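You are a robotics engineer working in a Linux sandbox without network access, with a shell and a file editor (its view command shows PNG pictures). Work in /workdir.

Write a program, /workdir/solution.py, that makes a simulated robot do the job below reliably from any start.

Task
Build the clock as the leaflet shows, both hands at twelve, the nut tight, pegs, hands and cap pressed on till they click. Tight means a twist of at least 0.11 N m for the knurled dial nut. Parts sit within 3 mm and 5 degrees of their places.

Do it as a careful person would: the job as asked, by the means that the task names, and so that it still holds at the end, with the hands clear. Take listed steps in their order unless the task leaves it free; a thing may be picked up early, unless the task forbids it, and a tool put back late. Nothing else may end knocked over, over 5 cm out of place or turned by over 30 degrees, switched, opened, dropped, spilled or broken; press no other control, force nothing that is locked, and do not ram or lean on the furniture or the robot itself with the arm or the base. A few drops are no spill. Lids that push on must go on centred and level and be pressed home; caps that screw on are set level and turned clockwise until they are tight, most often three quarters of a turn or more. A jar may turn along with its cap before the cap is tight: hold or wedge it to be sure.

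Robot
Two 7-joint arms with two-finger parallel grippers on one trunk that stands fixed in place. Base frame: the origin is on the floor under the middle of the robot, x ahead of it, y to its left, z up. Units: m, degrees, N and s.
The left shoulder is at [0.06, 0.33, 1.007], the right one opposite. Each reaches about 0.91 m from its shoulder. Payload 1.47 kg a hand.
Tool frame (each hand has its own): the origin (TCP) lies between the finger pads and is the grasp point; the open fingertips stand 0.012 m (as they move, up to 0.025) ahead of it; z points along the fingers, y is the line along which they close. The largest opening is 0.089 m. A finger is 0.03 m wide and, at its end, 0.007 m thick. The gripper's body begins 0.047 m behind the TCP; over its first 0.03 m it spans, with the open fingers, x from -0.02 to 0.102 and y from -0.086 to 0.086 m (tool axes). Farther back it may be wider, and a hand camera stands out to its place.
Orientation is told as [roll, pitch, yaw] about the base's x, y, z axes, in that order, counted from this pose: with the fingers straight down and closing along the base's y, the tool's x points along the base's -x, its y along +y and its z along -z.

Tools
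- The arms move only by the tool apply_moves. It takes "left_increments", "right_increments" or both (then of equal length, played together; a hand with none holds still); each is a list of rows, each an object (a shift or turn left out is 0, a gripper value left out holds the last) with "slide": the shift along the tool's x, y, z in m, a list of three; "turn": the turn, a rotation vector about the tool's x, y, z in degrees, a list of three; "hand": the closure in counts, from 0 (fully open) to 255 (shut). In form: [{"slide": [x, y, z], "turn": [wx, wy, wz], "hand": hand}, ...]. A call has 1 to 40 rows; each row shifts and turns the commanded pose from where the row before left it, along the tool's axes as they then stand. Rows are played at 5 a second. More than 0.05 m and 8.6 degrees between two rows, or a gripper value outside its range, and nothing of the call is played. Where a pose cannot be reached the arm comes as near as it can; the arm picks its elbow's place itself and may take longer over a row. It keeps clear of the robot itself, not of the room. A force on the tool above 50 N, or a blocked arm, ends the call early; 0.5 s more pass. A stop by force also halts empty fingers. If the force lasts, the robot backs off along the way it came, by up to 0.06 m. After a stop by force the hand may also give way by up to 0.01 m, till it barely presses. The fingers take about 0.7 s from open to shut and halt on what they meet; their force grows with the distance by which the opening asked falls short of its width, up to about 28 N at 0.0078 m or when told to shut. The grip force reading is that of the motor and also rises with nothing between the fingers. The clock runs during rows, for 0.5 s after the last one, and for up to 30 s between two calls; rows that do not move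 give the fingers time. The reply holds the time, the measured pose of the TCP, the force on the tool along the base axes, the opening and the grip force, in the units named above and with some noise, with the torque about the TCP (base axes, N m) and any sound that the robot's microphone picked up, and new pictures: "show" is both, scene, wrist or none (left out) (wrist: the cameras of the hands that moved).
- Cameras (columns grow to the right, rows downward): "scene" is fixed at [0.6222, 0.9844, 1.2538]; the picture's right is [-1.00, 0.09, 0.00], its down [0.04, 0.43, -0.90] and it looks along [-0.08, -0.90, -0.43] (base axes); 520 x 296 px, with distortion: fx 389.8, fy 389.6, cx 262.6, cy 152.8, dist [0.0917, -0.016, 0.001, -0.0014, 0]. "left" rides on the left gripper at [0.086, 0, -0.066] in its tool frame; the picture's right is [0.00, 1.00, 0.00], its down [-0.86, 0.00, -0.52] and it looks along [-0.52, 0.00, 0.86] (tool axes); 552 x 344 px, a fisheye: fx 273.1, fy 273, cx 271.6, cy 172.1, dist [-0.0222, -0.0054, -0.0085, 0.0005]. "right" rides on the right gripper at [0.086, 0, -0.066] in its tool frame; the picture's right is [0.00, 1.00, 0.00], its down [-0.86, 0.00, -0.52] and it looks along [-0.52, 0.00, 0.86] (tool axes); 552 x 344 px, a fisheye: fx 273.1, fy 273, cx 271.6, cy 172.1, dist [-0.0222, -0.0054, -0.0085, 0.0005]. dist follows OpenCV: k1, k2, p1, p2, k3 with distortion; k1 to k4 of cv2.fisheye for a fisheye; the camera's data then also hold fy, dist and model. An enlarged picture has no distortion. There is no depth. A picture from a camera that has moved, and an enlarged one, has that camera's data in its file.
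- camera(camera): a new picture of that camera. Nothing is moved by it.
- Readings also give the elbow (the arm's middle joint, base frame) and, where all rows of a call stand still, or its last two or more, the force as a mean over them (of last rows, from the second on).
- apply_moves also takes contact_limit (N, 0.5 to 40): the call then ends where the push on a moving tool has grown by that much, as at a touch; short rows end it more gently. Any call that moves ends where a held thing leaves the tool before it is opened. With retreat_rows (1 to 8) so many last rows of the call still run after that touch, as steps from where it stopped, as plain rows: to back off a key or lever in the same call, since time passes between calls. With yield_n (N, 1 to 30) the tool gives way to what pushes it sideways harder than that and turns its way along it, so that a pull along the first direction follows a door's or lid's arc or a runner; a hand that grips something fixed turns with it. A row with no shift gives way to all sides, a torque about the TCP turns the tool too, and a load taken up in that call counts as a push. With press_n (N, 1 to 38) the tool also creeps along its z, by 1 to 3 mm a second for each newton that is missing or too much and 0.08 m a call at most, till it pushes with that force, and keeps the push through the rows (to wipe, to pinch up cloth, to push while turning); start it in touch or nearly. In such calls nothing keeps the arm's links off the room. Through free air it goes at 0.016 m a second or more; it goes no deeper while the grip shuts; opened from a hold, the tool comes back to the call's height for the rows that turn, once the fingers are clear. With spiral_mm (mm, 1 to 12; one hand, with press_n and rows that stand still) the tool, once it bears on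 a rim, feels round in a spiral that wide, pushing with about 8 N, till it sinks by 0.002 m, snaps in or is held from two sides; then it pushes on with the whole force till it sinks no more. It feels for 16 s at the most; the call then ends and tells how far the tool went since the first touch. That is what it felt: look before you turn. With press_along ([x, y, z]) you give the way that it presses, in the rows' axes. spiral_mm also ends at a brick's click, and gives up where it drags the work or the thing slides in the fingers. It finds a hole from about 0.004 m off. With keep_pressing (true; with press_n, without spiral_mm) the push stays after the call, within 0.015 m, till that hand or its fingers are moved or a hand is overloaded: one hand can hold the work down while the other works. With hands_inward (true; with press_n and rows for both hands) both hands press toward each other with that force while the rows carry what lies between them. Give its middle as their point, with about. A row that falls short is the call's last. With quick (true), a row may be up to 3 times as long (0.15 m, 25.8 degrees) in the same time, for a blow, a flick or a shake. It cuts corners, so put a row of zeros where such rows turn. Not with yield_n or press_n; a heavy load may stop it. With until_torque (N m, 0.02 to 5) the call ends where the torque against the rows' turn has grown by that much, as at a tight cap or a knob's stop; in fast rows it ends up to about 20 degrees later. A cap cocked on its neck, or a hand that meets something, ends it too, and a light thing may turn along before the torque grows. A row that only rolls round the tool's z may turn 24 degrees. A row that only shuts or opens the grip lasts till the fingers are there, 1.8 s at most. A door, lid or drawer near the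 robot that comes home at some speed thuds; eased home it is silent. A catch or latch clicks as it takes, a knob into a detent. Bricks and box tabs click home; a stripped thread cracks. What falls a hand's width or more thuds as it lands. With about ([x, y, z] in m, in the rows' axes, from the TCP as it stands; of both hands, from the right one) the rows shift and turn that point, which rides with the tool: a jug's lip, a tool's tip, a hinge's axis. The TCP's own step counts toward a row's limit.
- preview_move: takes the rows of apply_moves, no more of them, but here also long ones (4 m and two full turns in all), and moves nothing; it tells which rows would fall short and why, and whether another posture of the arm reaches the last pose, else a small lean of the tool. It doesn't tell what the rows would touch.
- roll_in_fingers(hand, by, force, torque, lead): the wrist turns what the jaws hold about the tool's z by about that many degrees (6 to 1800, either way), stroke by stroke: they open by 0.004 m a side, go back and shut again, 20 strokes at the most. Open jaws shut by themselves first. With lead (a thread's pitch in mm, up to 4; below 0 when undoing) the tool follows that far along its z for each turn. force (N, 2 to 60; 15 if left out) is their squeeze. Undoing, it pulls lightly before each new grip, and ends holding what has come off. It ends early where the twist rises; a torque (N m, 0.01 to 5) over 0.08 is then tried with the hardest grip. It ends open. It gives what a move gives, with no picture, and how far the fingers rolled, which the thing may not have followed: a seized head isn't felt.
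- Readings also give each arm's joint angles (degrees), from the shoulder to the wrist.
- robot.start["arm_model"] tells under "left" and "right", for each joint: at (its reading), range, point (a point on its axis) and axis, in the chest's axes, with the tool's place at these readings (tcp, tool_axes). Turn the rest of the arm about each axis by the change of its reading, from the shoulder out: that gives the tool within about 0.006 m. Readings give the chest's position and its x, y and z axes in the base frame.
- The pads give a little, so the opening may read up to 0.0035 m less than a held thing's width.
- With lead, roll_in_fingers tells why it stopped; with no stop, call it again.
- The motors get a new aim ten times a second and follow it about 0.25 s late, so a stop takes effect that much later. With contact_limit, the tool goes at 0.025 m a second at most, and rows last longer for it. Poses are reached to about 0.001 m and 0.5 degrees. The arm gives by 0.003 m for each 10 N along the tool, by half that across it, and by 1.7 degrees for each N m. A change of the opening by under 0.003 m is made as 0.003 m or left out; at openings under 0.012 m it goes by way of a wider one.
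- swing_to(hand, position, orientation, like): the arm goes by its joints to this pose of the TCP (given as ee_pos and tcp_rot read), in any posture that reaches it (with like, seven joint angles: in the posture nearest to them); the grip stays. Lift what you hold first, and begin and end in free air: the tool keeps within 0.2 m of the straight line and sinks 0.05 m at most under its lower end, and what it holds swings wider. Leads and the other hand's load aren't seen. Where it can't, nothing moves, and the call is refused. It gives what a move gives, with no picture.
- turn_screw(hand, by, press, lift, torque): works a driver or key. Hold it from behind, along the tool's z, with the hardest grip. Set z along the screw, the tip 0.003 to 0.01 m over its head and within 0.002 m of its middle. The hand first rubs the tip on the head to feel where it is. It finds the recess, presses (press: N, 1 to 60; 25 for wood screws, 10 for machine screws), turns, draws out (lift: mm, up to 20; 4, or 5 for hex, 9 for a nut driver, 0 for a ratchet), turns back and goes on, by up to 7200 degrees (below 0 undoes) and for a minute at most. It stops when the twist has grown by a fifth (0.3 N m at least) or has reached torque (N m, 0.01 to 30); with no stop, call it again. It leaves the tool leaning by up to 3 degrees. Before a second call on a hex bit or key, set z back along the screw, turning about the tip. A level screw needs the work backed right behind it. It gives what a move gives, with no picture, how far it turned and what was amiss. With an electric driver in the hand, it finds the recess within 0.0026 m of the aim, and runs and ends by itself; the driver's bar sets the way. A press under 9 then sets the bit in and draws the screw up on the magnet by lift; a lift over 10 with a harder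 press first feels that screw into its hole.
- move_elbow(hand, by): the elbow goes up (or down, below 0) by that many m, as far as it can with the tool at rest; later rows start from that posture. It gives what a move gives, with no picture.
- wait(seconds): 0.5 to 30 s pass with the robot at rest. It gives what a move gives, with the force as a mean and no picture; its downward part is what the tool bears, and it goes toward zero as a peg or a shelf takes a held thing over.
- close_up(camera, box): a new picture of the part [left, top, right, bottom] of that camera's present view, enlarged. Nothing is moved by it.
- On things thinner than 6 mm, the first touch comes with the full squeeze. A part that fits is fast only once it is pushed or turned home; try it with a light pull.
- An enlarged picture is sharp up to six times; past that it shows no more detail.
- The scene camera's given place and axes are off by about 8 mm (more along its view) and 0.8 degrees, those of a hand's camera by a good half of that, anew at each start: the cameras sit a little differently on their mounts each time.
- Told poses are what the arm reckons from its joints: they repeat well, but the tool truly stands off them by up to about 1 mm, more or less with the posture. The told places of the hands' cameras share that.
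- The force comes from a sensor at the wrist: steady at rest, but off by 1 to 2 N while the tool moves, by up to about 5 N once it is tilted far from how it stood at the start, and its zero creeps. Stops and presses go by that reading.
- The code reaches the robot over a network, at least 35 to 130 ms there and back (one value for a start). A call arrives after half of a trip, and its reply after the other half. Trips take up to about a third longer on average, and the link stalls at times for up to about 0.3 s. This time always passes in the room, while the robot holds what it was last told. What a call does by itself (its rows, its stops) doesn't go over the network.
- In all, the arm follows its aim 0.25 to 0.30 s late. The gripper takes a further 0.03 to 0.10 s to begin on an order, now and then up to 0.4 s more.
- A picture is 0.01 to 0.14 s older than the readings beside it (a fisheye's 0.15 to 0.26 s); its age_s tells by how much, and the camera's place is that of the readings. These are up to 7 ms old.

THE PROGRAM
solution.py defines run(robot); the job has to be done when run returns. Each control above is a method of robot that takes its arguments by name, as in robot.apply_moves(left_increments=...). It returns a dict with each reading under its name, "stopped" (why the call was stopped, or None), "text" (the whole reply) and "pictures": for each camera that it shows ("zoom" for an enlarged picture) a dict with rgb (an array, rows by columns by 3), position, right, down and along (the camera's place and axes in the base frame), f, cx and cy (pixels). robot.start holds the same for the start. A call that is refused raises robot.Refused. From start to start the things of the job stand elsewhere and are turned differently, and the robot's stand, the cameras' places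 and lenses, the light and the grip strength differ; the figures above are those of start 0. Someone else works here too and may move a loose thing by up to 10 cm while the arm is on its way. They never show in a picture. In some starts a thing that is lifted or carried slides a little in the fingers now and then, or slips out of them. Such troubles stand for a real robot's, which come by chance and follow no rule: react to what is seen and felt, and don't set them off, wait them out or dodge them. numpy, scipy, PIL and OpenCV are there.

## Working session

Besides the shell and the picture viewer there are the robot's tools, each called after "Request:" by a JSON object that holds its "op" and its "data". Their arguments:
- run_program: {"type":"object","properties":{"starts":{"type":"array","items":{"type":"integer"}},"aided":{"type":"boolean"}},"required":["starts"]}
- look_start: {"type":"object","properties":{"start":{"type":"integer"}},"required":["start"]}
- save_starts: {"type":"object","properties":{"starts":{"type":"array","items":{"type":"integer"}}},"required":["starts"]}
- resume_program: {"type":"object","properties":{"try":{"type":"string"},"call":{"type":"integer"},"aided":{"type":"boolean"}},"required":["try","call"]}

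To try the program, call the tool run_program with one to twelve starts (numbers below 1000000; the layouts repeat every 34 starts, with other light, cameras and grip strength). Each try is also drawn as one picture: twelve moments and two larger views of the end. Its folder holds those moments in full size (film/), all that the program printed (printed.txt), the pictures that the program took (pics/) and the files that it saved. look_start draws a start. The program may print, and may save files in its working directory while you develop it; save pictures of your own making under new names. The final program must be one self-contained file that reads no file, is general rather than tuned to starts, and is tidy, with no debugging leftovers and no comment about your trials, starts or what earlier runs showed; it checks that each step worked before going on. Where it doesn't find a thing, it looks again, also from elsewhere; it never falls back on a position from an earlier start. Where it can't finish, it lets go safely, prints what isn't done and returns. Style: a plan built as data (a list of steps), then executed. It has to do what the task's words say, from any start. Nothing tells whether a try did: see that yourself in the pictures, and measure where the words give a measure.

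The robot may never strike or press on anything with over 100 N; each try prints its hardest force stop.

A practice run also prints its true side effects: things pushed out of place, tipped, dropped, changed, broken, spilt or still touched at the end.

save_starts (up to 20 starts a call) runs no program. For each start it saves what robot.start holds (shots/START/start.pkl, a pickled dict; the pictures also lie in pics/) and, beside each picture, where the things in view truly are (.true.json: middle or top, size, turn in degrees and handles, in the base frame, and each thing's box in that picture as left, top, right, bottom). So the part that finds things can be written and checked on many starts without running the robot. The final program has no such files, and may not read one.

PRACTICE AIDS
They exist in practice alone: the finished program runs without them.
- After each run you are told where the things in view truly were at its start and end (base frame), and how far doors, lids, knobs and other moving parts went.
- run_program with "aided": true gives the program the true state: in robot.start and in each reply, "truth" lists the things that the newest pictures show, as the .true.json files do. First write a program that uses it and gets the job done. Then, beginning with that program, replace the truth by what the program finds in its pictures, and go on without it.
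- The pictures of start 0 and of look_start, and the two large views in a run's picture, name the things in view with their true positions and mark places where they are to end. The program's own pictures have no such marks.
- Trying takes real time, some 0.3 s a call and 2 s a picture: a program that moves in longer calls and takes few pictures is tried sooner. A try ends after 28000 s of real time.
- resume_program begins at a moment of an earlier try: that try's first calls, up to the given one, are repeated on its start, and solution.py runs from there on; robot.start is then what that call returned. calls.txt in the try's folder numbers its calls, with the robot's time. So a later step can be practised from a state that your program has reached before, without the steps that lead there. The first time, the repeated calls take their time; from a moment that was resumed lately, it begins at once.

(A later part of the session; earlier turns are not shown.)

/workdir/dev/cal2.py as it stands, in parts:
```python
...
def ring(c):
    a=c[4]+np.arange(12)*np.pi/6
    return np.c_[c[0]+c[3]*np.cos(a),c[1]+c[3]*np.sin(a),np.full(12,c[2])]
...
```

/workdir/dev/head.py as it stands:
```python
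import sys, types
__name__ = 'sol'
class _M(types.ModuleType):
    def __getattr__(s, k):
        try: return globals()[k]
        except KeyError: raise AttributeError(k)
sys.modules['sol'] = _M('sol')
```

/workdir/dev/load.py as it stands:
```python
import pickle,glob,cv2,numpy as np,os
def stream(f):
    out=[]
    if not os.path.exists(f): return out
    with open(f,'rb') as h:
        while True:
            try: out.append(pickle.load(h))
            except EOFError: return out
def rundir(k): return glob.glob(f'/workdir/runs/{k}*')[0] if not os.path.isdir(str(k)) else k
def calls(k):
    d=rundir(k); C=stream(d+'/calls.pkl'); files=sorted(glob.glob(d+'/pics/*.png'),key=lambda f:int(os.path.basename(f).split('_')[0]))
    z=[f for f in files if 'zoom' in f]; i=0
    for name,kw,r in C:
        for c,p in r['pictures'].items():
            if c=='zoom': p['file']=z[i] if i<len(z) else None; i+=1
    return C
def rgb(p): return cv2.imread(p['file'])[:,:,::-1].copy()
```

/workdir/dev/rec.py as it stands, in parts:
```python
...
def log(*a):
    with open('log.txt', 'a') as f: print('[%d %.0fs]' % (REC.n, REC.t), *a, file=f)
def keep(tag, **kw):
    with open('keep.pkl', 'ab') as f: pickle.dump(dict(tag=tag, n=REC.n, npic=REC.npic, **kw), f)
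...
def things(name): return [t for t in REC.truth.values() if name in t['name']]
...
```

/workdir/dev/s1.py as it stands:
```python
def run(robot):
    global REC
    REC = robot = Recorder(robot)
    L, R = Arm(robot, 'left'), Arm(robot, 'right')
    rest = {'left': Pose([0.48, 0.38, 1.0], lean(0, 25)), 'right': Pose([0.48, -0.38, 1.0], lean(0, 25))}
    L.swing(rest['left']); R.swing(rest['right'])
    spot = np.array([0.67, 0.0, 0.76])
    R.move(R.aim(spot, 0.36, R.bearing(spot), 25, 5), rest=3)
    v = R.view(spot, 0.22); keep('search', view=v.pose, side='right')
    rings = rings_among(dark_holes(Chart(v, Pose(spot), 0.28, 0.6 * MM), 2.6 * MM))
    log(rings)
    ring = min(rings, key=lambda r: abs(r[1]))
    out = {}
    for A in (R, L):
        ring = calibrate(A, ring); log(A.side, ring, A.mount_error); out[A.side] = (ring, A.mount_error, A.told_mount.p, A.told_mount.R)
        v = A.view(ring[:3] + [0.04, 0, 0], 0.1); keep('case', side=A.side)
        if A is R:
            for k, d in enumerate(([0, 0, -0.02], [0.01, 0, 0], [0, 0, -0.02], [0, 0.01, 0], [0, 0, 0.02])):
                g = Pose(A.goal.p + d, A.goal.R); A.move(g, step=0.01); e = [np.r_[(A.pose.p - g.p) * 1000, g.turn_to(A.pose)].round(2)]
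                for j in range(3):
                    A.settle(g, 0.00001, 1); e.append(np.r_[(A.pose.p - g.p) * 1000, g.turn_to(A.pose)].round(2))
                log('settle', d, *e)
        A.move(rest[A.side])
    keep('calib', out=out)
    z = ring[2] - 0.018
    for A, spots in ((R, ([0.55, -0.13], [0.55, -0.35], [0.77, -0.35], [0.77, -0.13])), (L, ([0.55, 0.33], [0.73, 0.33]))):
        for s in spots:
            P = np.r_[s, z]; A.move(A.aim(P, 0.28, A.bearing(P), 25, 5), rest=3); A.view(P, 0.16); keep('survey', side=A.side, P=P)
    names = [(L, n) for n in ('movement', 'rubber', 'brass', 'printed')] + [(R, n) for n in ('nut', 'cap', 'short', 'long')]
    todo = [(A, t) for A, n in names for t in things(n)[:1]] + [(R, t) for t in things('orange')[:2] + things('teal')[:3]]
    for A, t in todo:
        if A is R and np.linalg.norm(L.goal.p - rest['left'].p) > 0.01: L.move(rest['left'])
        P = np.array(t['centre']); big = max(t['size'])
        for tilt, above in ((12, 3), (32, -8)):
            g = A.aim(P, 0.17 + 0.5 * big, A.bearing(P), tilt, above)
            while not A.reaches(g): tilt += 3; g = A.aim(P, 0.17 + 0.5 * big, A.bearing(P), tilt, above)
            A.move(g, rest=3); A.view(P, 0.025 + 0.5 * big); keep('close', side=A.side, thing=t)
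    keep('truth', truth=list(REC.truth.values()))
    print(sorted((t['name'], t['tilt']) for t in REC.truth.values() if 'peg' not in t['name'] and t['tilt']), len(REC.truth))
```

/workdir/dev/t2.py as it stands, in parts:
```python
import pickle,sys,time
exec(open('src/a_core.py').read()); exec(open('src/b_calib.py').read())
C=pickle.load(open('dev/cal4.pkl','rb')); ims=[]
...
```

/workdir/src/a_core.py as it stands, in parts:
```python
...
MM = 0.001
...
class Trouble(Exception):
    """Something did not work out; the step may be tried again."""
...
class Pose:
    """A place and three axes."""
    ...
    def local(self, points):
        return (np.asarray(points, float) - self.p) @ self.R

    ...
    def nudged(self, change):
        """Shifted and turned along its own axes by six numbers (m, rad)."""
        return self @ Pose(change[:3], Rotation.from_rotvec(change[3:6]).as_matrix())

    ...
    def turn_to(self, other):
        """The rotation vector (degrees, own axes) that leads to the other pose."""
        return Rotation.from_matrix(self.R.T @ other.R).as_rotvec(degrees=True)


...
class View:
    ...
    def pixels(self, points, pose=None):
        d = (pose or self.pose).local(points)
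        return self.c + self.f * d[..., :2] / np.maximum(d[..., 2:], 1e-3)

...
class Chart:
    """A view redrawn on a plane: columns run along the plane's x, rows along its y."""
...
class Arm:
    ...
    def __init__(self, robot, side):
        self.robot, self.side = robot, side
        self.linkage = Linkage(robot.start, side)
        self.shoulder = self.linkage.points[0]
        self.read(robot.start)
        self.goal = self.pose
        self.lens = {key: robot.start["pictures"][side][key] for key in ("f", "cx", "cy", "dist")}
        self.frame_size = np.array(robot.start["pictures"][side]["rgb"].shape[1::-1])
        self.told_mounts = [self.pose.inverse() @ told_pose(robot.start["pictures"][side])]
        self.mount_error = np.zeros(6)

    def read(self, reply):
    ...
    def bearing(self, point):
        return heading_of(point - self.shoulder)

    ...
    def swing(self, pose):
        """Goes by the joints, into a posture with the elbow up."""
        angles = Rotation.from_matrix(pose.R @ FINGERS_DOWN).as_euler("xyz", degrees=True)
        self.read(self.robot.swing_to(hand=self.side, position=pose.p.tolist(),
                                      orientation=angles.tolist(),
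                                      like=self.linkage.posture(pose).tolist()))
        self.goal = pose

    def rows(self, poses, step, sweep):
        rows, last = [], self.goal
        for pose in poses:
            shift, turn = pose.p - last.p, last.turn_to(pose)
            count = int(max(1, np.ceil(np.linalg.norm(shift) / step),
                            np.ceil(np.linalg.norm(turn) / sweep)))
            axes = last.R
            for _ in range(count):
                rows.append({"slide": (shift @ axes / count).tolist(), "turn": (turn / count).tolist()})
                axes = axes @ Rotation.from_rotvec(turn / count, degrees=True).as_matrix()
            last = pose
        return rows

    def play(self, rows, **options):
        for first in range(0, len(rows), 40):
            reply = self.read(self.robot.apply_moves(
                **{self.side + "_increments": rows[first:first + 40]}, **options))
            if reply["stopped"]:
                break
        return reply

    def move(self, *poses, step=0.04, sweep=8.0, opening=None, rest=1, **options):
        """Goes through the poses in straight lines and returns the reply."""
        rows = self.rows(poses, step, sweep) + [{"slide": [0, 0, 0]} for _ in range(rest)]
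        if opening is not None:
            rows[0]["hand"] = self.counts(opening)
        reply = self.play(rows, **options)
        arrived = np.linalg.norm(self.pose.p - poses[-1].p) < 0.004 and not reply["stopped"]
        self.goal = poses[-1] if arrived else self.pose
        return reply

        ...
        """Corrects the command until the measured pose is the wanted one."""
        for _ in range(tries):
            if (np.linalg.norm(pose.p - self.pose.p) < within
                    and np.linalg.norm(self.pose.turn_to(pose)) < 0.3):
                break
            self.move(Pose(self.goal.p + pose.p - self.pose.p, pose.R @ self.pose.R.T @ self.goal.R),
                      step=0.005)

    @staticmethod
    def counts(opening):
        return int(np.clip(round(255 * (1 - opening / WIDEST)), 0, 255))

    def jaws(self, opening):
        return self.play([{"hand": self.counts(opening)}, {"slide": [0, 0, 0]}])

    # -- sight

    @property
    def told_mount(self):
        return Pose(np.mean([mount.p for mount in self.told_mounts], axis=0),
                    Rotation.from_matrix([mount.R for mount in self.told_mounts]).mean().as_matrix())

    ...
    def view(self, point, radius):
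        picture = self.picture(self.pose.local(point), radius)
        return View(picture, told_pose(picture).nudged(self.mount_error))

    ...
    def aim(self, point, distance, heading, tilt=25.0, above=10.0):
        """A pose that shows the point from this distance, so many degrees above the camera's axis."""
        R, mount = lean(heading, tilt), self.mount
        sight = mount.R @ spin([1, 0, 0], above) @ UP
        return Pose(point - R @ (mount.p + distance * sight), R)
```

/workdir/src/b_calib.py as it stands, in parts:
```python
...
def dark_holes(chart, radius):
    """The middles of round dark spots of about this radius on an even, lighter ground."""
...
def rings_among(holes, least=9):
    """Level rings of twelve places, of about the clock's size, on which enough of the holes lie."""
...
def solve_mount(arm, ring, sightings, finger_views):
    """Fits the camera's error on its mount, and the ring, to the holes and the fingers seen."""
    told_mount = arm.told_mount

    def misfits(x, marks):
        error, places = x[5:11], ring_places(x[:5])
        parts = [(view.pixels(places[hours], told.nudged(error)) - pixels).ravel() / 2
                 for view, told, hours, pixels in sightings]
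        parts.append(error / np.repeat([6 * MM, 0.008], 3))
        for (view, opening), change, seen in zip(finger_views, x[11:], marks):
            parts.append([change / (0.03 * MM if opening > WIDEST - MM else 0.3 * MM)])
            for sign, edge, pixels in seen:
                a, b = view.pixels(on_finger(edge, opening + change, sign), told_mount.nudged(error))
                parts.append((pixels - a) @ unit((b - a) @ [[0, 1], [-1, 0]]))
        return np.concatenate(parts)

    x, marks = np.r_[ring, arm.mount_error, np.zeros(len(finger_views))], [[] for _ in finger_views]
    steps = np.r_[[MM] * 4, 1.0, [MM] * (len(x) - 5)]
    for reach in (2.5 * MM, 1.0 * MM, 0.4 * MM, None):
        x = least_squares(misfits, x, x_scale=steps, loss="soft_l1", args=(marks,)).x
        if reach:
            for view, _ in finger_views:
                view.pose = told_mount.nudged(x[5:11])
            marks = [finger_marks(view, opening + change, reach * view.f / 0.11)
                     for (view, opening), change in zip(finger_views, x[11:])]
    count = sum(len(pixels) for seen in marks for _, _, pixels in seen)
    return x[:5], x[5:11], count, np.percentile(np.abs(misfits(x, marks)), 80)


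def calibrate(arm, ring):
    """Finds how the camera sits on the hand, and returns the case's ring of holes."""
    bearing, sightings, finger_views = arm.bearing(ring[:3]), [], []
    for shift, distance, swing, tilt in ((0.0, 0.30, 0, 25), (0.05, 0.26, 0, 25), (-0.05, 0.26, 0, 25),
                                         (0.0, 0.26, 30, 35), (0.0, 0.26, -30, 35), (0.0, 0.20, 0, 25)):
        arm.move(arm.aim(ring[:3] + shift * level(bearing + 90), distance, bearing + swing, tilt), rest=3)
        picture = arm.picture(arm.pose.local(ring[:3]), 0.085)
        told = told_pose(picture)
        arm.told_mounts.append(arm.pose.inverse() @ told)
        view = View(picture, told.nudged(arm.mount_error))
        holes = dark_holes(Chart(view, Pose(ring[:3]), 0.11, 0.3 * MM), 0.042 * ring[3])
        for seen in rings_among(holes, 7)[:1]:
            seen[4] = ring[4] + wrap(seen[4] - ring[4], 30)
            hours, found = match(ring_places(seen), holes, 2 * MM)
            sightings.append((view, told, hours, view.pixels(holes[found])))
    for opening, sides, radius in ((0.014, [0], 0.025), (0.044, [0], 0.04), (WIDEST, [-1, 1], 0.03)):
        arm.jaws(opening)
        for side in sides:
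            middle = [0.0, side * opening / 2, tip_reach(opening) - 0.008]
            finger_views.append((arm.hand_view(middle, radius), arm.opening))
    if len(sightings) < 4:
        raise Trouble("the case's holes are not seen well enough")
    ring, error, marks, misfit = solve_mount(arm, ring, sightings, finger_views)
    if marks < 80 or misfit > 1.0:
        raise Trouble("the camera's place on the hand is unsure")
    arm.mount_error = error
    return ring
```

```bash
cd /workdir && python3 - <<'EOF'
import sys; sys.path.insert(0,'/workdir/dev')
from load import *
from scipy.spatial.transform import Rotation as Rot
np.set_printoptions(precision=1,suppress=True,linewidth=200)
C=calls('011_start0'); D=np.diag([-1,1,-1.])
p=np.array(C[1][1]['position']); R=Rot.from_euler('xyz',C[1][1]['orientation'],degrees=True).as_matrix()@D
for i,(n,kw,r) in enumerate(C):
    if n=='apply_moves':
        p0=p.copy()
        for row in kw['right_increments']:
            p=p+R@np.array(row.get('slide',[0,0,0])); R=R@Rot.from_rotvec(row.get('turn',[0,0,0]),degrees=True).as_matrix()
        Rm=Rot.from_euler('xyz',r['right_tcp_rot'],degrees=True).as_matrix()@D
        if 64<i<100 or 136<i<146 or 257<i<283: print(i,len(kw['right_increments']),(p-p0)*1000,'err',(np.array(r['right_ee_pos'])-p)*1000,Rot.from_matrix(Rm@R.T).as_rotvec(degrees=True),r['right_joint angles'],r['right_force'])
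print(C[280][2]['text'][:900])
EOF
```

```text
66 3 [-44.    8.5  18.4] err [ 0.3 -0.7  1.1] [ 0.1 -0.1 -0.2] [24.5, 20.4, 1.9, 102.1, -11.7, 33.5, 22.2] [0.6, -0.3, 0.0]
67 4 [  0.   0. -20.] err [ 0.2 -0.4  0.3] [ 0.1 -0.1 -0.1] [24.7, 21.9, 1.6, 103.5, -12.4, 30.8, 23.0] [0.5, -0.4, -0.1]
68 2 [0. 0. 0.] err [ 0.3 -0.3  0.7] [ 0.1 -0.1 -0.1] [24.6, 21.8, 1.6, 103.5, -12.3, 30.8, 23.0] [0.4, -0.4, 0.0]
69 2 [0. 0. 0.] err [ 0.3 -0.3  0.7] [ 0.1 -0.1 -0.1] [24.6, 21.8, 1.6, 103.5, -12.4, 30.8, 23.0] [0.4, -0.2, -0.1]
70 2 [0. 0. 0.] err [ 0.3 -0.3  0.7] [ 0.1 -0.1 -0.1] [24.6, 21.8, 1.6, 103.5, -12.4, 30.8, 23.0] [0.5, -0.3, -0.1]
71 2 [0. 0. 0.] err [ 0.2 -0.3  0.7] [ 0.1 -0.1 -0.1] [24.6, 21.8, 1.6, 103.5, -12.3, 30.8, 23.0] [0.5, -0.6, 0.1]
72 2 [0. 0. 0.] err [ 0.2 -0.2  0.7] [ 0.1 -0.1 -0.1] [24.6, 21.8, 1.6, 103.5, -12.3, 30.8, 23.0] [0.4, -0.4, -0.1]
73 2 [0. 0. 0.] err [ 0.2 -0.3  0.7] [ 0.1 -0.1 -0.1] [24.6, 21.8, 1.6, 103.5, -12.3, 30.8, 23.0] [0.6, -0.4, -0.1]
74 3 [28.1 20.2 24.1] err [-0.4 -0.3  1.1] [ 0.1 -0.1 -0.2] [24.2, 26.4, 3.0, 92.5, -10.8, 37.0, 19.7] [0.5, -0.5, 0.1]
75 4 [  0.   0. -20.] err [-0.2 -0.   1.4] [ 0.1 -0.1 -0.2] [24.4, 27.7, 2.6, 93.9, -11.3, 34.3, 20.3] [0.4, -0.1, 0.0]
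76 2 [0. 0. 0.] err [-0.2 -0.   1.5] [ 0.1 -0.1 -0.2] [24.4, 27.7, 2.6, 93.9, -11.3, 34.3, 20.3] [0.5, -0.3, -0.1]
77 2 [0. 0. 0.] err [-0.2 -0.   1.4] [ 0.1 -0.1 -0.2] [24.4, 27.7, 2.6, 93.9, -11.3, 34.3, 20.3] [0.4, -0.3, -0.1]
78 2 [0. 0. 0.] err [-0.2 -0.   1.4] [ 0.1 -0.1 -0.2] [24.4, 27.7, 2.6, 93.9, -11.3, 34.3, 20.3] [0.4, -0.1, 0.0]
79 2 [0. 0. 0.] err [-0.2 -0.   1.4] [ 0.1 -0.1 -0.2] [24.4, 27.7, 2.6, 93.9, -11.3, 34.3, 20.3] [0.7, -0.2, -0.1]
80 2 [0. 0. 0.] err [-0.2 -0.   1.4] [ 0.1 -0.1 -0.2] [24.4, 27.7, 2.6, 93.9, -11.3, 34.3, 20.3] [0.4, -0.2, 0.0]
81 2 [0. 0. 0.] err [-0.2 -0.   1.4] [ 0.1 -0.1 -0.2] [24.4, 27.7, 2.6, 93.9, -11.3, 34.3, 20.3] [0.6, -0.2, 0.0]
82 3 [  6.9 -68.1  16.6] err [-0.5 -0.2  0.9] [ 0.2 -0.1 -0.1] [17.6, 22.6, 3.4, 99.1, -7.6, 33.7, 12.5] [0.6, -0.5, 0.0]
83 4 [  0.   0. -20.] err [-0.1  0.2  1.5] [ 0.1 -0.1 -0.2] [17.9, 24.0, 3.1, 100.4, -8.1, 31.0, 13.1] [0.8, -0.5, 0.2]
84 2 [0. 0. 0.] err [-0.   0.2  1.5] [ 0.1 -0.1 -0.2] [17.8, 24.0, 3.1, 100.3, -8.1, 31.0, 13.1] [0.8, -0.5, 0.1]
85 2 [0. 0. 0.] err [-0.1  0.2  1.5] [ 0.1 -0.1 -0.2] [17.8, 24.0, 3.1, 100.3, -8.1, 31.0, 13.1] [0.8, -0.6, 0.0]
86 2 [0. 0. 0.] err [-0.   0.2  1.5] [ 0.1 -0.1 -0.2] [17.8, 24.0, 3.1, 100.3, -8.1, 31.0, 13.1] [0.9, -0.6, 0.1]
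87 2 [0. 0. 0.] err [-0.1  0.2  1.5] [ 0.1 -0.1 -0.2] [17.8, 24.0, 3.1, 100.3, -8.1, 31.0, 13.1] [0.7, -0.4, 0.2]
88 2 [0. 0. 0.] err [-0.1  0.2  1.5] [ 0.1 -0.1 -0.2] [17.8, 24.0, 3.1, 100.3, -8.1, 31.0, 13.1] [0.7, -0.5, 0.2]
89 2 [0. 0. 0.] err [-0.1  0.2  1.5] [ 0.1 -0.1 -0.2] [17.8, 24.0, 3.1, 100.3, -8.1, 31.0, 13.1] [0.8, -0.5, 0.1]
90 3 [-14.4  68.2  16.3] err [-0.  -0.   1.5] [ 0.1 -0.1 -0.1] [18.9, 25.5, 8.3, 95.6, -6.8, 34.3, 5.6] [0.6, -0.4, 0.1]
91 4 [  0.   0. -20.] err [ 0.1 -0.   0.9] [ 0.1  0.  -0.2] [19.1, 26.9, 7.9, 97.0, -7.2, 31.5, 6.0] [0.8, -0.6, -0.1]
92 2 [0. 0. 0.] err [0.1 0.1 1.2] [ 0.1 -0.1 -0.2] [19.1, 26.9, 8.0, 97.0, -7.2, 31.5, 6.0] [0.8, -0.5, -0.1]
93 2 [0. 0. 0.] err [0.1 0.1 1.1] [ 0.1 -0.1 -0.2] [19.1, 26.9, 8.0, 97.0, -7.2, 31.5, 6.0] [0.9, -0.5, -0.1]
94 2 [0. 0. 0.] err [0.1 0.1 1.1] [ 0.1 -0.1 -0.2] [19.1, 26.9, 8.0, 97.0, -7.2, 31.5, 6.0] [0.7, -0.5, 0.0]
95 2 [0. 0. 0.] err [0.1 0.1 1.1] [ 0.1 -0.1 -0.2] [19.1, 26.9, 8.0, 97.0, -7.2, 31.5, 6.0] [0.8, -0.7, 0.0]
96 2 [0. 0. 0.] err [0.1 0.1 1.1] [ 0.1 -0.1 -0.2] [19.1, 26.9, 8.0, 97.0, -7.2, 31.5, 6.0] [0.7, -0.6, 0.1]
97 2 [0. 0. 0.] err [0.1 0.1 1.1] [ 0.1 -0.1 -0.2] [19.1, 26.9, 8.0, 97.0, -7.2, 31.5, 6.0] [0.6, -0.5, -0.2]
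98 3 [-24.6  -6.9  25.6] err [-0.3 -0.3  1.8] [ 0.1 -0.2 -0.1] [27.3, 20.7, 0.6, 100.8, -13.7, 35.2, 28.1] [0.6, -0.3, 0.1]
99 4 [  0.   0. -20.] err [-0.   0.3  1.4] [ 0.1 -0.2 -0. ] [27.5, 22.2, 0.3, 102.1, -14.4, 32.5, 28.9] [0.5, -0.4, 0.3]
137 2 [ 0.3 -0.  -0.2] err [-0.4  0.1  2.6] [-0.   0.  -0.4] [10.0, 24.4, 14.6, 101.4, 0.9, 30.7, -15.9] [0.8, -0.3, -0.1]
138 3 [  5.5 -67.9  26.7] err [-0.3 -0.7  2.1] [ 0.3 -0.1 -0.2] [1.9, 19.3, 16.1, 104.1, 6.4, 33.9, -25.4] [0.8, -0.6, -0.3]
139 4 [  0.   0. -20.] err [-0.7  0.1  2. ] [ 0.1 -0.  -0.1] [2.1, 20.8, 16.0, 105.5, 6.2, 31.1, -25.6] [0.8, 0.0, 0.0]
140 2 [ 0.4 -0.1 -1. ] err [ 0.2 -0.1  2.1] [ 0.1 -0.  -0.1] [2.1, 21.0, 16.0, 105.3, 6.2, 31.0, -25.6] [0.9, -0.1, -0.1]
141 2 [-0.3  0.1 -0.6] err [ 0.5 -0.2  2.7] [ 0.1 -0.  -0.1] [2.1, 21.0, 16.0, 105.4, 6.2, 31.0, -25.6] [1.0, 0.1, -0.1]
142 2 [-0.3  0.1 -0.6] err [-0.4  0.1  2.2] [ 0.2 -0.1 -0.1] [2.1, 20.9, 16.0, 105.7, 6.2, 30.8, -25.6] [1.1, -0.2, 0.0]
143 2 [ 0.3 -0.1 -0.1] err [ 0.5 -0.2  2.2] [ 0.1 -0.  -0.1] [2.1, 21.1, 16.0, 105.4, 6.2, 30.9, -25.6] [0.6, -0.2, -0.3]
144 2 [-0.3  0.1 -0. ] err [0.  0.  2.3] [ 0.1 -0.  -0.1] [2.1, 21.0, 16.0, 105.6, 6.2, 30.8, -25.6] [0.6, -0.2, -0.2]
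145 2 [ 0.1 -0.1 -0.1] err [0.  0.1 2.1] [ 0.1 -0.  -0.1] [2.1, 21.0, 16.0, 105.6, 6.2, 30.8, -25.6] [0.5, 0.0, -0.4]
258 3 [-11.3   6.2  17.4] err [-1.1 -0.2  3.9] [ 0.1 -0.4 -0.1] [12.9, 16.1, 8.5, 109.1, -3.8, 29.7, 1.2] [0.9, -0.2, 0.1]
259 2 [ 0. -0. -8.] err [-0.6 -0.   4.7] [ 0.2  0.1 -0.1] [12.8, 16.9, 8.5, 109.1, -3.6, 29.2, 1.1] [0.6, -0.3, 0.0]
260 5 [ 0. -0. -2.] err [-0.9  0.1  4.3] [ 0.2  0.1 -0.1] [12.8, 17.0, 8.5, 109.3, -3.6, 28.9, 1.1] [0.8, -0.5, -0.1]
261 5 [ 0. -0. -2.] err [-0.5  0.1  4.2] [ 0.2  0.1 -0.1] [12.8, 17.2, 8.5, 109.4, -3.7, 28.6, 1.2] [0.9, -0.8, 0.2]
262 5 [ 0. -0. -2.] err [-0.7  0.3  2.7] [ 0.2  0.1 -0.1] [12.9, 17.5, 8.4, 109.7, -3.8, 28.1, 1.3] [0.8, -0.2, -0.2]
263 5 [ 0. -0. -2.] err [-0.8  0.1  3.7] [ 0.2  0.1 -0.1] [12.9, 17.5, 8.4, 109.7, -3.8, 27.9, 1.3] [0.8, -0.3, 0.2]
264 5 [ 0. -0. -2.] err [-1.   0.1  3.3] [ 0.2  0.1 -0.1] [12.9, 17.7, 8.4, 109.9, -3.9, 27.6, 1.3] [0.9, -0.2, 0.1]
265 5 [ 0. -0. -2.] err [-1.   0.1  1.8] [ 0.2  0.1 -0.1] [13.0, 18.0, 8.4, 110.1, -4.0, 27.1, 1.4] [1.1, -0.6, -0.5]
266 3 [54.8 32.7 17. ] err [-1.1 -0.2  3. ] [-0.1 -0.2 -0.2] [18.5, 28.1, 4.7, 91.6, -8.5, 35.6, 11.5] [0.6, -0.7, 0.4]
267 2 [ 0. -0. -8.] err [-0.7 -0.2  2.8] [-0.1 -0.2 -0.2] [18.5, 28.7, 4.6, 92.1, -8.6, 34.5, 11.6] [1.0, -0.5, 0.0]
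268 5 [ 0. -0. -2.] err [-0.9 -0.2  2.6] [-0.1 -0.2 -0.2] [18.5, 28.8, 4.6, 92.3, -8.7, 34.2, 11.7] [0.6, -0.5, 0.1]
269 5 [ 0. -0. -2.] err [-0.9 -0.3  2.4] [-0.1 -0.2 -0.2] [18.5, 29.0, 4.6, 92.4, -8.7, 33.9, 11.7] [0.8, -0.4, 0.1]
270 5 [ 0. -0. -2.] err [-0.9 -0.3  1.9] [-0.1 -0.1 -0.2] [18.5, 29.1, 4.5, 92.6, -8.8, 33.6, 11.8] [0.8, -0.5, 0.0]
271 5 [ 0. -0. -2.] err [-1.  -0.6  1.7] [-0.1 -0.2 -0.2] [18.5, 29.2, 4.5, 92.8, -8.8, 33.3, 11.8] [0.9, -0.3, 0.1]
272 5 [ 0. -0. -2.] err [-1.2 -0.5  1.1] [-0.1 -0.1 -0.2] [18.6, 29.4, 4.5, 93.0, -8.9, 32.9, 11.9] [0.8, -0.5, 0.1]
273 5 [ 0. -0. -2.] err [-1.4 -0.6  1.3] [-0.1 -0.2 -0.2] [18.6, 29.5, 4.4, 93.1, -8.9, 32.7, 11.9] [0.7, -0.6, 0.1]
274 2 [ 0.6  8.  26.7] err [-1.4 -0.4  1.9] [ 0.2  0.1 -0.1] [19.9, 28.6, 4.0, 89.8, -8.9, 37.3, 14.3] [0.5, -0.3, 0.0]
275 2 [ 0. -0. -8.] err [-1.4 -0.3  1.5] [ 0.2  0.1 -0.1] [20.0, 29.1, 3.9, 90.3, -9.1, 36.2, 14.4] [0.7, -0.3, 0.3]
276 5 [ 0. -0. -2.] err [-1.3 -0.6  1.3] [ 0.1  0.2 -0.1] [20.0, 29.3, 3.8, 90.5, -9.1, 35.9, 14.5] [0.9, -0.4, -0.1]
277 5 [ 0. -0. -2.] err [-1.4 -0.4  1.1] [ 0.2  0.1 -0.1] [20.0, 29.4, 3.8, 90.7, -9.2, 35.6, 14.5] [0.6, -0.5, 0.4]
278 5 [ 0. -0. -2.] err [-1.6 -0.3  0.6] [ 0.1  0.2 -0.1] [20.0, 29.5, 3.8, 90.9, -9.2, 35.3, 14.6] [0.8, -0.4, 0.2]
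279 5 [ 0. -0. -2.] err [-1.9 -0.3  0. ] [ 0.1  0.2 -0.1] [20.0, 29.6, 3.7, 91.1, -9.3, 34.9, 14.7] [0.7, -0.4, 0.2]
280 6 [ 2.  -0.2  1.8] err [-1.7 -0.6 -0.3] [ 0.1  0.3 -0.2] [19.9, 29.9, 3.8, 90.5, -9.2, 35.3, 14.5] [0.8, -0.1, 0.0]
281 5 [ 0. -0. -2.] err [-1.9 -0.4 -0.8] [ 0.1  0.3 -0.2] [19.9, 30.0, 3.7, 90.6, -9.2, 35.0, 14.5] [1.0, 0.0, 0.4]
282 3 [-21.3  -3.9  18.8] err [-2.1 -0.7 -1.4] [ 0.2 -0.1 -0.2] [25.0, 25.0, -0.7, 95.0, -12.8, 36.5, 27.4] [0.8, -0.5, 0.2]
time: 348.0
left_ee_pos: [0.3775, 0.1042, 1.0663]
left_tcp_rot: [0.1, 0.0, 0.0]
left_force: [0.1, 0.0, 0.2]
left_moment: [-0.01, 0.0, 0.0]
left_opening: 0.0888
left_grasp_force: 0.1
left_joint angles: [49.9, -17.8, -12.3, 118.3, -3.8, 79.1, -141.1]
left_elbow: [0.0422, 0.368, 1.3021]
right_ee_pos: [0.7056, -0.0651, 0.9363]
right_tcp_rot: [0.0, 24.9, -165.3]
right_force: [0.8, -0.1, 0.0]
right_moment: [0.01, 0.1, 0.02]
right_opening: 0.0888
right_grasp_force: 0.1
right_joint angles: [19.9, 29.9, 3.8, 90.5, -9.2, 35.3, 14.5]
right_elbow: [0.239, -0.2621, 1.235]
right joints allow a turn about the tool's z of: [190.0, -210.0]
chest position: [0.0, -0.0, 1.0072]
chest axes: [[1.0, 0.0, 0.0], [0.0, 1.0, 0.0], [0.0, 0.0, 1.0]]
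```

```bash
cd /workdir && python3 - <<'EOF'
import re
s=open('src/a_core.py').read()
s=s.replace("        self.goal = self.pose\n        self.lens","        self.lens")
s=s.replace("        self.goal = pose\n\n    def rows","\n    def rows").replace("rows, last = [], self.goal","rows, last = [], self.pose")
a=s.index("        reply = self.play(rows, **options)\n        arrived"); b=s.index("    @staticmethod\n    def counts")
s=s[:a]+'''        return self.play(rows, **options)

    def shift(self, by, **options):
        return self.move(self.pose + by, **options)

    def settle(self, pose, within=0.25 * MM, tries=7):
        """Repeats a small move until the measured pose is the wanted one; height matters less."""
        for count in range(tries):
            miss = (pose.p - self.pose.p) * [1, 1, 0.5]
            if (np.linalg.norm(miss) < within * (1 + 0.1 * count)
                    and np.linalg.norm(self.pose.turn_to(pose)) < 0.45):
                break
            share = 0.6 if np.linalg.norm(miss) < MM else 1.0
            turn = np.radians(self.pose.turn_to(pose))
            self.move(self.pose.nudged(share * np.r_[self.pose.local(pose.p), turn]), step=0.005)

'''+s[b:]
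open('src/a_core.py','w').write(s)
s=open('src/b_calib.py').read()
s=s.replace('''    return x[:5], x[5:11], count, np.percentile(np.abs(misfits(x, marks)), 80)''','''    left = np.abs(misfits(x, marks))
    holes = sum(pixels.size for _, _, _, pixels in sightings)
    if count < 80 or np.percentile(left[:holes], 95) > 1.5 or np.median(left[holes:]) > 0.6:
        raise Trouble("the camera's place on the hand is unsure")
    return x[:5], x[5:11]''')
a=s.index("    ring, error, marks, misfit = solve_mount")
s=s[:a]+'''    ring, arm.mount_error = solve_mount(arm, ring, sightings, finger_views)
    return ring
'''
open('src/b_calib.py','w').write(s)
s=open('dev/s1.py').read()
a=s.index("    spot = np.array"); b=s.index("        A.move(rest[A.side])")
s=s[:a]+'''    out = {}
    for A in (R, L):
        for attempt in range(3):
            spot = np.array([0.67, 0.0, 0.76])
            A.move(A.aim(spot, 0.36, A.bearing(spot), 25, 5), rest=3)
            v = A.view(spot, 0.24); keep('search', side=A.side)
            rings = rings_among(dark_holes(Chart(v, Pose(spot), 0.28, 0.6 * MM), 2.6 * MM))
            log(rings)
            try: ring = calibrate(A, min(rings, key=lambda r: abs(r[1]))); break
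            except Trouble as e: log(e)
        log(A.side, ring, A.mount_error); out[A.side] = (ring, A.mount_error, A.told_mount.p, A.told_mount.R)
        v = A.view(ring[:3] + [0.04, 0, 0], 0.1); keep('case', side=A.side)
'''+s[b:].replace('L.goal.p','L.pose.p')
s=s.replace("    names = [","    names = [").replace("for t in things(n)[:1]]","for t in things(n)[-1:]]")
open('dev/s1.py','w').write(s)
EOF
cat dev/head.py src/a_core.py src/b_calib.py dev/rec.py dev/s1.py > solution.py; python3 -c "import ast;ast.parse(open('/workdir/solution.py').read())"
```

```text
(no output)
```

Request:
{"op": "run_program", "data": {"starts": [3,5,6,8,10,11,12,14], "aided": true}}

```text
start 3: the program ran to its end; ended at 113 s after 97 calls; force stops 0; side effects: none; picture: runs/012_start3/film.png
truly, at the start (base frame, m): clock case middle [0.73, -0.094, 0.766], turned -98.0 degrees; clock movement middle [0.661, 0.161, 0.782], turned -92.0 degrees; printed clock dial middle [0.801, 0.232, 0.791], turned -92.0 degrees; rubber washer middle [0.653, 0.247, 0.765], turned -92.0 degrees; brass washer middle [0.656, 0.318, 0.765], turned -92.0 degrees; teal hour peg middle [0.553, -0.354, 0.768], turned -95.0 degrees; teal hour peg middle [0.56, -0.417, 0.761], turned -159.0 degrees; orange hour peg middle [0.605, -0.359, 0.768], turned -95.0 degrees; teal hour peg middle [0.638, -0.258, 0.761], turned 49.0 degrees; teal hour peg middle [0.597, -0.236, 0.762], turned -43.0 degrees; orange hour peg middle [0.687, -0.273, 0.761], turned 9.0 degrees; teal hour peg middle [0.609, -0.311, 0.768], turned -95.0 degrees; teal hour peg middle [0.628, -0.393, 0.761], turned -58.0 degrees; orange hour peg middle [0.698, -0.435, 0.761], turned 22.0 degrees; teal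 hour peg middle [0.661, -0.316, 0.768], turned -95.0 degrees; teal hour peg middle [0.657, -0.364, 0.768], turned -95.0 degrees
truly, at the end (base frame, m): clock case middle [0.73, -0.094, 0.766], turned -98.0 degrees; clock movement middle [0.661, 0.161, 0.782], turned -92.0 degrees; printed clock dial middle [0.801, 0.232, 0.791], turned -92.0 degrees; rubber washer middle [0.653, 0.247, 0.765], turned -92.0 degrees; brass washer middle [0.656, 0.318, 0.765], turned -92.0 degrees; teal hour peg middle [0.553, -0.354, 0.768], turned -95.0 degrees; teal hour peg middle [0.56, -0.417, 0.761], turned -159.0 degrees; orange hour peg middle [0.605, -0.359, 0.768], turned -95.0 degrees; teal hour peg middle [0.638, -0.258, 0.761], turned 49.0 degrees; teal hour peg middle [0.597, -0.236, 0.762], turned -43.0 degrees; orange hour peg middle [0.687, -0.273, 0.761], turned 9.0 degrees; teal hour peg middle [0.609, -0.311, 0.768], turned -95.0 degrees; teal hour peg middle [0.628, -0.393, 0.761], turned -58.0 degrees; orange hour peg middle [0.698, -0.435, 0.761], turned 22.0 degrees; teal hour peg middle [0.661, -0.316, 0.768], turned -95.0 degrees; teal hour peg middle [0.657, -0.364, 0.768], turned -95.0 degrees
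[] 16

start 5: the program ran to its end; ended at 110 s after 97 calls; force stops 0; side effects: none; picture: runs/012_start5/film.png
truly, at the start (base frame, m): clock case middle [0.66, -0.092, 0.76], turned -91.0 degrees; clock movement middle [0.58, 0.184, 0.777], turned -90.0 degrees; printed clock dial middle [0.723, 0.264, 0.786], turned -90.0 degrees; rubber washer middle [0.569, 0.274, 0.759], turned -90.0 degrees; brass washer middle [0.568, 0.348, 0.759], turned -90.0 degrees; teal hour peg middle [0.481, -0.321, 0.75], turned 129.0 degrees; teal hour peg middle [0.552, -0.377, 0.763], turned -91.0 degrees; orange hour peg middle [0.608, -0.329, 0.763], turned -91.0 degrees; teal hour peg middle [0.61, -0.23, 0.763], turned -91.0 degrees; teal hour peg middle [0.547, -0.196, 0.757], turned -69.0 degrees; orange hour peg middle [0.665, -0.231, 0.763], turned -91.0 degrees; teal hour peg middle [0.609, -0.279, 0.763], turned -91.0 degrees; teal hour peg middle [0.582, -0.37, 0.756], turned -159.0 degrees; orange hour peg middle [0.633, -0.36, 0.756], turned 19.0 degrees; teal hour peg middle [0.642, -0.29, 0.756], turned -35.0 degrees; teal hour peg middle [0.662, -0.33, 0.763], turned -91.0 degrees
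truly, at the end (base frame, m): clock case middle [0.66, -0.092, 0.76], turned -91.0 degrees; clock movement middle [0.58, 0.184, 0.777], turned -90.0 degrees; printed clock dial middle [0.723, 0.264, 0.786], turned -90.0 degrees; rubber washer middle [0.569, 0.274, 0.759], turned -90.0 degrees; brass washer middle [0.568, 0.348, 0.759], turned -90.0 degrees; teal hour peg middle [0.481, -0.321, 0.75], turned 129.0 degrees; teal hour peg middle [0.552, -0.377, 0.763], turned -91.0 degrees; orange hour peg middle [0.608, -0.329, 0.763], turned -91.0 degrees; teal hour peg middle [0.61, -0.23, 0.763], turned -91.0 degrees; teal hour peg middle [0.547, -0.196, 0.757], turned -69.0 degrees; orange hour peg middle [0.665, -0.231, 0.763], turned -91.0 degrees; teal hour peg middle [0.609, -0.279, 0.763], turned -91.0 degrees; teal hour peg middle [0.582, -0.37, 0.756], turned -159.0 degrees; orange hour peg middle [0.633, -0.36, 0.756], turned 19.0 degrees; teal hour peg middle [0.642, -0.29, 0.756], turned -35.0 degrees; teal hour peg middle [0.662, -0.33, 0.763], turned -91.0 degrees
[] 16

start 6: the program ran to its end; ended at 108 s after 97 calls; force stops 0; side effects: none; picture: runs/012_start6/film.png
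truly, at the start (base frame, m): clock case middle [0.746, -0.048, 0.753], turned -86.0 degrees; clock movement middle [0.625, 0.205, 0.77], turned -87.0 degrees; printed clock dial middle [0.77, 0.296, 0.78], turned -87.0 degrees; rubber washer middle [0.609, 0.298, 0.752], turned -87.0 degrees; brass washer middle [0.605, 0.375, 0.752], turned -87.0 degrees; teal hour peg middle [0.61, -0.365, 0.748], turned 67.0 degrees; teal hour peg middle [0.635, -0.436, 0.748], turned -47.0 degrees; orange hour peg middle [0.661, -0.34, 0.756], turned -78.0 degrees; teal hour peg middle [0.639, -0.239, 0.756], turned -78.0 degrees; teal hour peg middle [0.575, -0.224, 0.749], turned -23.0 degrees; orange hour peg middle [0.686, -0.208, 0.748], turned -54.0 degrees; teal hour peg middle [0.67, -0.29, 0.748], turned 0.0 degrees; teal hour peg middle [0.658, -0.389, 0.748], turned -57.0 degrees; orange hour peg middle [0.745, -0.391, 0.748], turned -112.0 degrees; teal hour peg middle [0.733, -0.279, 0.748], turned 32.0 degrees; teal hour peg middle [0.717, -0.328, 0.756], turned -78.0 degrees
truly, at the end (base frame, m): clock case middle [0.746, -0.048, 0.753], turned -86.0 degrees; clock movement middle [0.625, 0.205, 0.77], turned -87.0 degrees; printed clock dial middle [0.77, 0.296, 0.78], turned -87.0 degrees; rubber washer middle [0.609, 0.298, 0.752], turned -87.0 degrees; brass washer middle [0.605, 0.375, 0.752], turned -87.0 degrees; teal hour peg middle [0.61, -0.365, 0.748], turned 67.0 degrees; teal hour peg middle [0.635, -0.436, 0.748], turned -47.0 degrees; orange hour peg middle [0.661, -0.34, 0.756], turned -78.0 degrees; teal hour peg middle [0.639, -0.239, 0.756], turned -78.0 degrees; teal hour peg middle [0.575, -0.224, 0.749], turned -23.0 degrees;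 orange hour peg middle [0.686, -0.208, 0.748], turned -54.0 degrees; teal hour peg middle [0.67, -0.29, 0.748], turned 0.0 degrees; teal hour peg middle [0.658, -0.389, 0.748], turned -57.0 degrees; orange hour peg middle [0.745, -0.391, 0.748], turned -112.0 degrees; teal hour peg middle [0.733, -0.279, 0.748], turned 32.0 degrees; teal hour peg middle [0.717, -0.328, 0.756], turned -78.0 degrees
[] 16

start 8: the program ran to its end; ended at 106 s after 97 calls; force stops 0; side effects: none; picture: runs/012_start8/film.png
truly, at the start (base frame, m): clock case middle [0.691, -0.024, 0.759], turned -87.0 degrees; clock movement middle [0.595, 0.258, 0.775], turned -92.0 degrees; printed clock dial middle [0.737, 0.33, 0.784], turned -92.0 degrees; rubber washer middle [0.587, 0.345, 0.758], turned -92.0 degrees; brass washer middle [0.59, 0.418, 0.758], turned -92.0 degrees; teal hour peg middle [0.567, -0.264, 0.755], turned -55.0 degrees; teal hour peg middle [0.568, -0.361, 0.755], turned 87.0 degrees; orange hour peg middle [0.638, -0.294, 0.755], turned 78.0 degrees; teal hour peg middle [0.65, -0.155, 0.755], turned -48.0 degrees; teal hour peg middle [0.568, -0.15, 0.755], turned 144.0 degrees; orange hour peg middle [0.698, -0.124, 0.754], turned 101.0 degrees; teal hour peg middle [0.636, -0.222, 0.762], turned -92.0 degrees; teal hour peg middle [0.624, -0.347, 0.755], turned -16.0 degrees; orange hour peg middle [0.687, -0.361, 0.755], turned 12.0 degrees; teal hour peg middle [0.73, -0.206, 0.755], turned -8.0 degrees; teal hour peg middle [0.68, -0.257, 0.755], turned -62.0 degrees
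truly, at the end (base frame, m): clock case middle [0.691, -0.024, 0.759], turned -87.0 degrees; clock movement middle [0.595, 0.258, 0.775], turned -92.0 degrees; printed clock dial middle [0.737, 0.33, 0.784], turned -92.0 degrees; rubber washer middle [0.587, 0.345, 0.758], turned -92.0 degrees; brass washer middle [0.59, 0.418, 0.758], turned -92.0 degrees; teal hour peg middle [0.567, -0.264, 0.755], turned -55.0 degrees; teal hour peg middle [0.568, -0.361, 0.755], turned 87.0 degrees; orange hour peg middle [0.638, -0.294, 0.755], turned 78.0 degrees; teal hour peg middle [0.65, -0.155, 0.755], turned -48.0 degrees; teal hour peg middle [0.568, -0.15, 0.755], turned 144.0 degrees; orange hour peg middle [0.698, -0.124, 0.754], turned 101.0 degrees; teal hour peg middle [0.636, -0.222, 0.762], turned -92.0 degrees; teal hour peg middle [0.624, -0.347, 0.755], turned -16.0 degrees; orange hour peg middle [0.687, -0.361, 0.755], turned 12.0 degrees; teal hour peg middle [0.73, -0.206, 0.755], turned -8.0 degrees; teal hour peg middle [0.68, -0.257, 0.755], turned -62.0 degrees
[] 16

start 10: the program ran to its end; ended at 114 s after 97 calls; force stops 0; side effects: none; picture: runs/012_start10/film.png
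truly, at the start (base frame, m): clock case middle [0.746, -0.105, 0.756], turned -89.0 degrees; clock movement middle [0.618, 0.176, 0.772], turned -82.0 degrees; printed clock dial middle [0.745, 0.272, 0.781], turned -82.0 degrees; rubber washer middle [0.595, 0.26, 0.755], turned -82.0 degrees; brass washer middle [0.585, 0.332, 0.755], turned -82.0 degrees; teal hour peg middle [0.605, -0.337, 0.752], turned -8.0 degrees; teal hour peg middle [0.61, -0.378, 0.751], turned 22.0 degrees; orange hour peg middle [0.663, -0.331, 0.751], turned -51.0 degrees; teal hour peg middle [0.685, -0.247, 0.758], turned -88.0 degrees; teal hour peg middle [0.61, -0.256, 0.751], turned -29.0 degrees; orange hour peg middle [0.727, -0.226, 0.751], turned 35.0 degrees; teal hour peg middle [0.663, -0.274, 0.751], turned 29.0 degrees; teal hour peg middle [0.655, -0.422, 0.751], turned -81.0 degrees; orange hour peg middle [0.729, -0.385, 0.751], turned -22.0 degrees; teal hour peg middle [0.71, -0.296, 0.751], turned -85.0 degrees; teal hour peg middle [0.756, -0.322, 0.751], turned -81.0 degrees
truly, at the end (base frame, m): clock case middle [0.746, -0.105, 0.756], turned -89.0 degrees; clock movement middle [0.674, 0.189, 0.772], turned -83.0 degrees; printed clock dial middle [0.745, 0.272, 0.781], turned -82.0 degrees; rubber washer middle [0.595, 0.26, 0.755], turned -82.0 degrees; brass washer middle [0.585, 0.332, 0.755], turned -82.0 degrees; teal hour peg middle [0.605, -0.337, 0.752], turned -8.0 degrees; teal hour peg middle [0.61, -0.378, 0.751], turned 22.0 degrees; orange hour peg middle [0.663, -0.331, 0.751], turned -51.0 degrees; teal hour peg middle [0.685, -0.247, 0.758], turned -88.0 degrees; teal hour peg middle [0.61, -0.256, 0.751], turned -29.0 degrees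; orange hour peg middle [0.727, -0.226, 0.751], turned 35.0 degrees; teal hour peg middle [0.663, -0.274, 0.751], turned 29.0 degrees; teal hour peg middle [0.655, -0.422, 0.751], turned -81.0 degrees; orange hour peg middle [0.729, -0.385, 0.751], turned -22.0 degrees; teal hour peg middle [0.71, -0.296, 0.751], turned -85.0 degrees; teal hour peg middle [0.756, -0.322, 0.751], turned -81.0 degrees
[] 17

start 11: the program ran to its end; ended at 105 s after 97 calls; force stops 0; side effects: none; picture: runs/012_start11/film.png
truly, at the start (base frame, m): clock case middle [0.701, 0.008, 0.754], turned -87.0 degrees; clock movement middle [0.563, 0.239, 0.771], turned -85.0 degrees; printed clock dial middle [0.704, 0.333, 0.781], turned -85.0 degrees; rubber washer middle [0.544, 0.331, 0.753], turned -85.0 degrees; brass washer middle [0.538, 0.407, 0.753], turned -85.0 degrees; teal hour peg middle [0.541, -0.273, 0.75], turned 146.0 degrees; teal hour peg middle [0.567, -0.334, 0.757], turned -87.0 degrees; orange hour peg middle [0.621, -0.28, 0.757], turned -87.0 degrees; teal hour peg middle [0.599, -0.121, 0.743], turned 114.0 degrees; teal hour peg middle [0.488, -0.191, 0.743], turned 68.0 degrees; orange hour peg middle [0.651, -0.156, 0.75], turned 35.0 degrees; teal hour peg middle [0.616, -0.215, 0.75], turned 15.0 degrees; teal hour peg middle [0.604, -0.336, 0.75], turned -100.0 degrees; orange hour peg middle [0.727, -0.344, 0.75], turned 14.0 degrees; teal hour peg middle [0.675, -0.226, 0.757], turned -87.0 degrees; teal hour peg middle [0.654, -0.296, 0.75], turned -2.0 degrees
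truly, at the end (base frame, m): clock case middle [0.701, 0.008, 0.754], turned -87.0 degrees; clock movement middle [0.563, 0.239, 0.771], turned -85.0 degrees; printed clock dial middle [0.704, 0.333, 0.781], turned -85.0 degrees; rubber washer middle [0.544, 0.331, 0.753], turned -85.0 degrees; brass washer middle [0.538, 0.407, 0.753], turned -85.0 degrees; teal hour peg middle [0.541, -0.273, 0.75], turned 146.0 degrees; teal hour peg middle [0.567, -0.334, 0.757], turned -87.0 degrees; orange hour peg middle [0.621, -0.28, 0.757], turned -87.0 degrees; teal hour peg middle [0.599, -0.121, 0.743], turned 114.0 degrees; teal hour peg middle [0.488, -0.191, 0.743], turned 68.0 degrees; orange hour peg middle [0.651, -0.156, 0.75], turned 35.0 degrees; teal hour peg middle [0.616, -0.215, 0.75], turned 15.0 degrees; teal hour peg middle [0.604, -0.336, 0.75], turned -100.0 degrees; orange hour peg middle [0.727, -0.344, 0.75], turned 14.0 degrees; teal hour peg middle [0.675, -0.226, 0.757], turned -87.0 degrees; teal hour peg middle [0.654, -0.296, 0.75], turned -2.0 degrees
[] 16

start 12: the program crashed; ended at 33 s after 27 calls; force stops 0; side effects: none; picture: runs/012_start12/film.png
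truly, at the start (base frame, m): clock case middle [0.672, -0.043, 0.748], turned -96.0 degrees; clock movement middle [0.582, 0.201, 0.764], turned -88.0 degrees; printed clock dial middle [0.716, 0.281, 0.772], turned -88.0 degrees; rubber washer middle [0.569, 0.286, 0.747], turned -88.0 degrees; brass washer middle [0.566, 0.357, 0.747], turned -88.0 degrees; teal hour peg middle [0.547, -0.309, 0.75], turned -90.0 degrees; teal hour peg middle [0.516, -0.339, 0.748], turned -81.0 degrees; orange hour peg middle [0.575, -0.295, 0.743], turned -130.0 degrees; teal hour peg middle [0.576, -0.165, 0.738], turned -1.0 degrees; teal hour peg middle [0.535, -0.221, 0.743], turned 174.0 degrees; orange hour peg middle [0.652, -0.214, 0.75], turned -90.0 degrees; teal hour peg middle [0.579, -0.237, 0.743], turned -154.0 degrees; teal hour peg middle [0.579, -0.339, 0.743], turned -71.0 degrees; orange hour peg middle [0.651, -0.356, 0.75], turned -90.0 degrees; teal hour peg middle [0.651, -0.262, 0.75], turned -90.0 degrees; teal hour peg middle [0.651, -0.309, 0.75], turned -90.0 degrees
truly, at the end (base frame, m): clock case middle [0.672, -0.043, 0.748], turned -96.0 degrees; clock movement middle [0.582, 0.201, 0.764], turned -88.0 degrees; printed clock dial middle [0.716, 0.281, 0.772], turned -88.0 degrees; rubber washer middle [0.569, 0.286, 0.747], turned -88.0 degrees; brass washer middle [0.566, 0.357, 0.747], turned -88.0 degrees; teal hour peg middle [0.547, -0.309, 0.75], turned -90.0 degrees; teal hour peg middle [0.516, -0.339, 0.748], turned -81.0 degrees; orange hour peg middle [0.575, -0.295, 0.743], turned -130.0 degrees; teal hour peg middle [0.576, -0.165, 0.738], turned -1.0 degrees; teal hour peg middle [0.535, -0.221, 0.743], turned 174.0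 degrees; orange hour peg middle [0.652, -0.214, 0.75], turned -90.0 degrees; teal hour peg middle [0.579, -0.237, 0.743], turned -154.0 degrees; teal hour peg middle [0.579, -0.339, 0.743], turned -71.0 degrees; orange hour peg middle [0.651, -0.356, 0.75], turned -90.0 degrees; teal hour peg middle [0.651, -0.262, 0.75], turned -90.0 degrees; teal hour peg middle [0.651, -0.309, 0.75], turned -90.0 degrees
Traceback (most recent call last):
  File "solution.py", line 581, in run
    try: ring = calibrate(A, min(rings, key=lambda r: abs(r[1]))); break
                             ~~~^^^^^^^^^^^^^^^^^^^^^^^^^^^^^^^^
ValueError: min() iterable argument is empty

start 14: the program ran to its end; ended at 115 s after 97 calls; force stops 0; side effects: none; picture: runs/012_start14/film.png
truly, at the start (base frame, m): clock case middle [0.67, -0.062, 0.747], turned -89.0 degrees; clock movement middle [0.573, 0.189, 0.765], turned -156.0 degrees; printed clock dial middle [0.721, 0.286, 0.772], turned -89.0 degrees; rubber washer middle [0.574, 0.294, 0.746], turned -89.0 degrees; brass washer middle [0.573, 0.365, 0.746], turned -89.0 degrees; teal hour peg middle [0.504, -0.315, 0.743], turned 37.0 degrees; teal hour peg middle [0.514, -0.38, 0.743], turned -1.0 degrees; orange hour peg middle [0.556, -0.331, 0.743], turned 7.0 degrees; teal hour peg middle [0.537, -0.162, 0.737], turned -157.0 degrees; teal hour peg middle [0.474, -0.225, 0.737], turned -167.0 degrees; orange hour peg middle [0.605, -0.184, 0.747], turned -132.0 degrees; teal hour peg middle [0.558, -0.28, 0.743], turned 110.0 degrees; teal hour peg middle [0.569, -0.357, 0.749], turned -94.0 degrees; orange hour peg middle [0.622, -0.393, 0.743], turned 88.0 degrees; teal hour peg middle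 [0.648, -0.287, 0.743], turned -19.0 degrees; teal hour peg middle [0.624, -0.314, 0.749], turned -94.0 degrees
truly, at the end (base frame, m): clock case middle [0.67, -0.062, 0.747], turned -89.0 degrees; clock movement middle [0.573, 0.189, 0.765], turned -156.0 degrees; printed clock dial middle [0.721, 0.286, 0.772], turned -89.0 degrees; rubber washer middle [0.574, 0.294, 0.746], turned -89.0 degrees; brass washer middle [0.573, 0.365, 0.746], turned -89.0 degrees; teal hour peg middle [0.504, -0.315, 0.743], turned 37.0 degrees; teal hour peg middle [0.514, -0.38, 0.743], turned -1.0 degrees; orange hour peg middle [0.556, -0.331, 0.743], turned 7.0 degrees; teal hour peg middle [0.537, -0.162, 0.737], turned -157.0 degrees; teal hour peg middle [0.474, -0.225, 0.737], turned -167.0 degrees; orange hour peg middle [0.605, -0.184, 0.747], turned -132.0 degrees; teal hour peg middle [0.558, -0.28, 0.743], turned 110.0 degrees; teal hour peg middle [0.569, -0.357, 0.749], turned -94.0 degrees; orange hour peg middle [0.622, -0.393, 0.743], turned 88.0 degrees; teal hour peg middle [0.648, -0.287, 0.743], turned -19.0 degrees; teal hour peg middle [0.624, -0.314, 0.749], turned -94.0 degrees
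[('clock movement', 4)] 16
```

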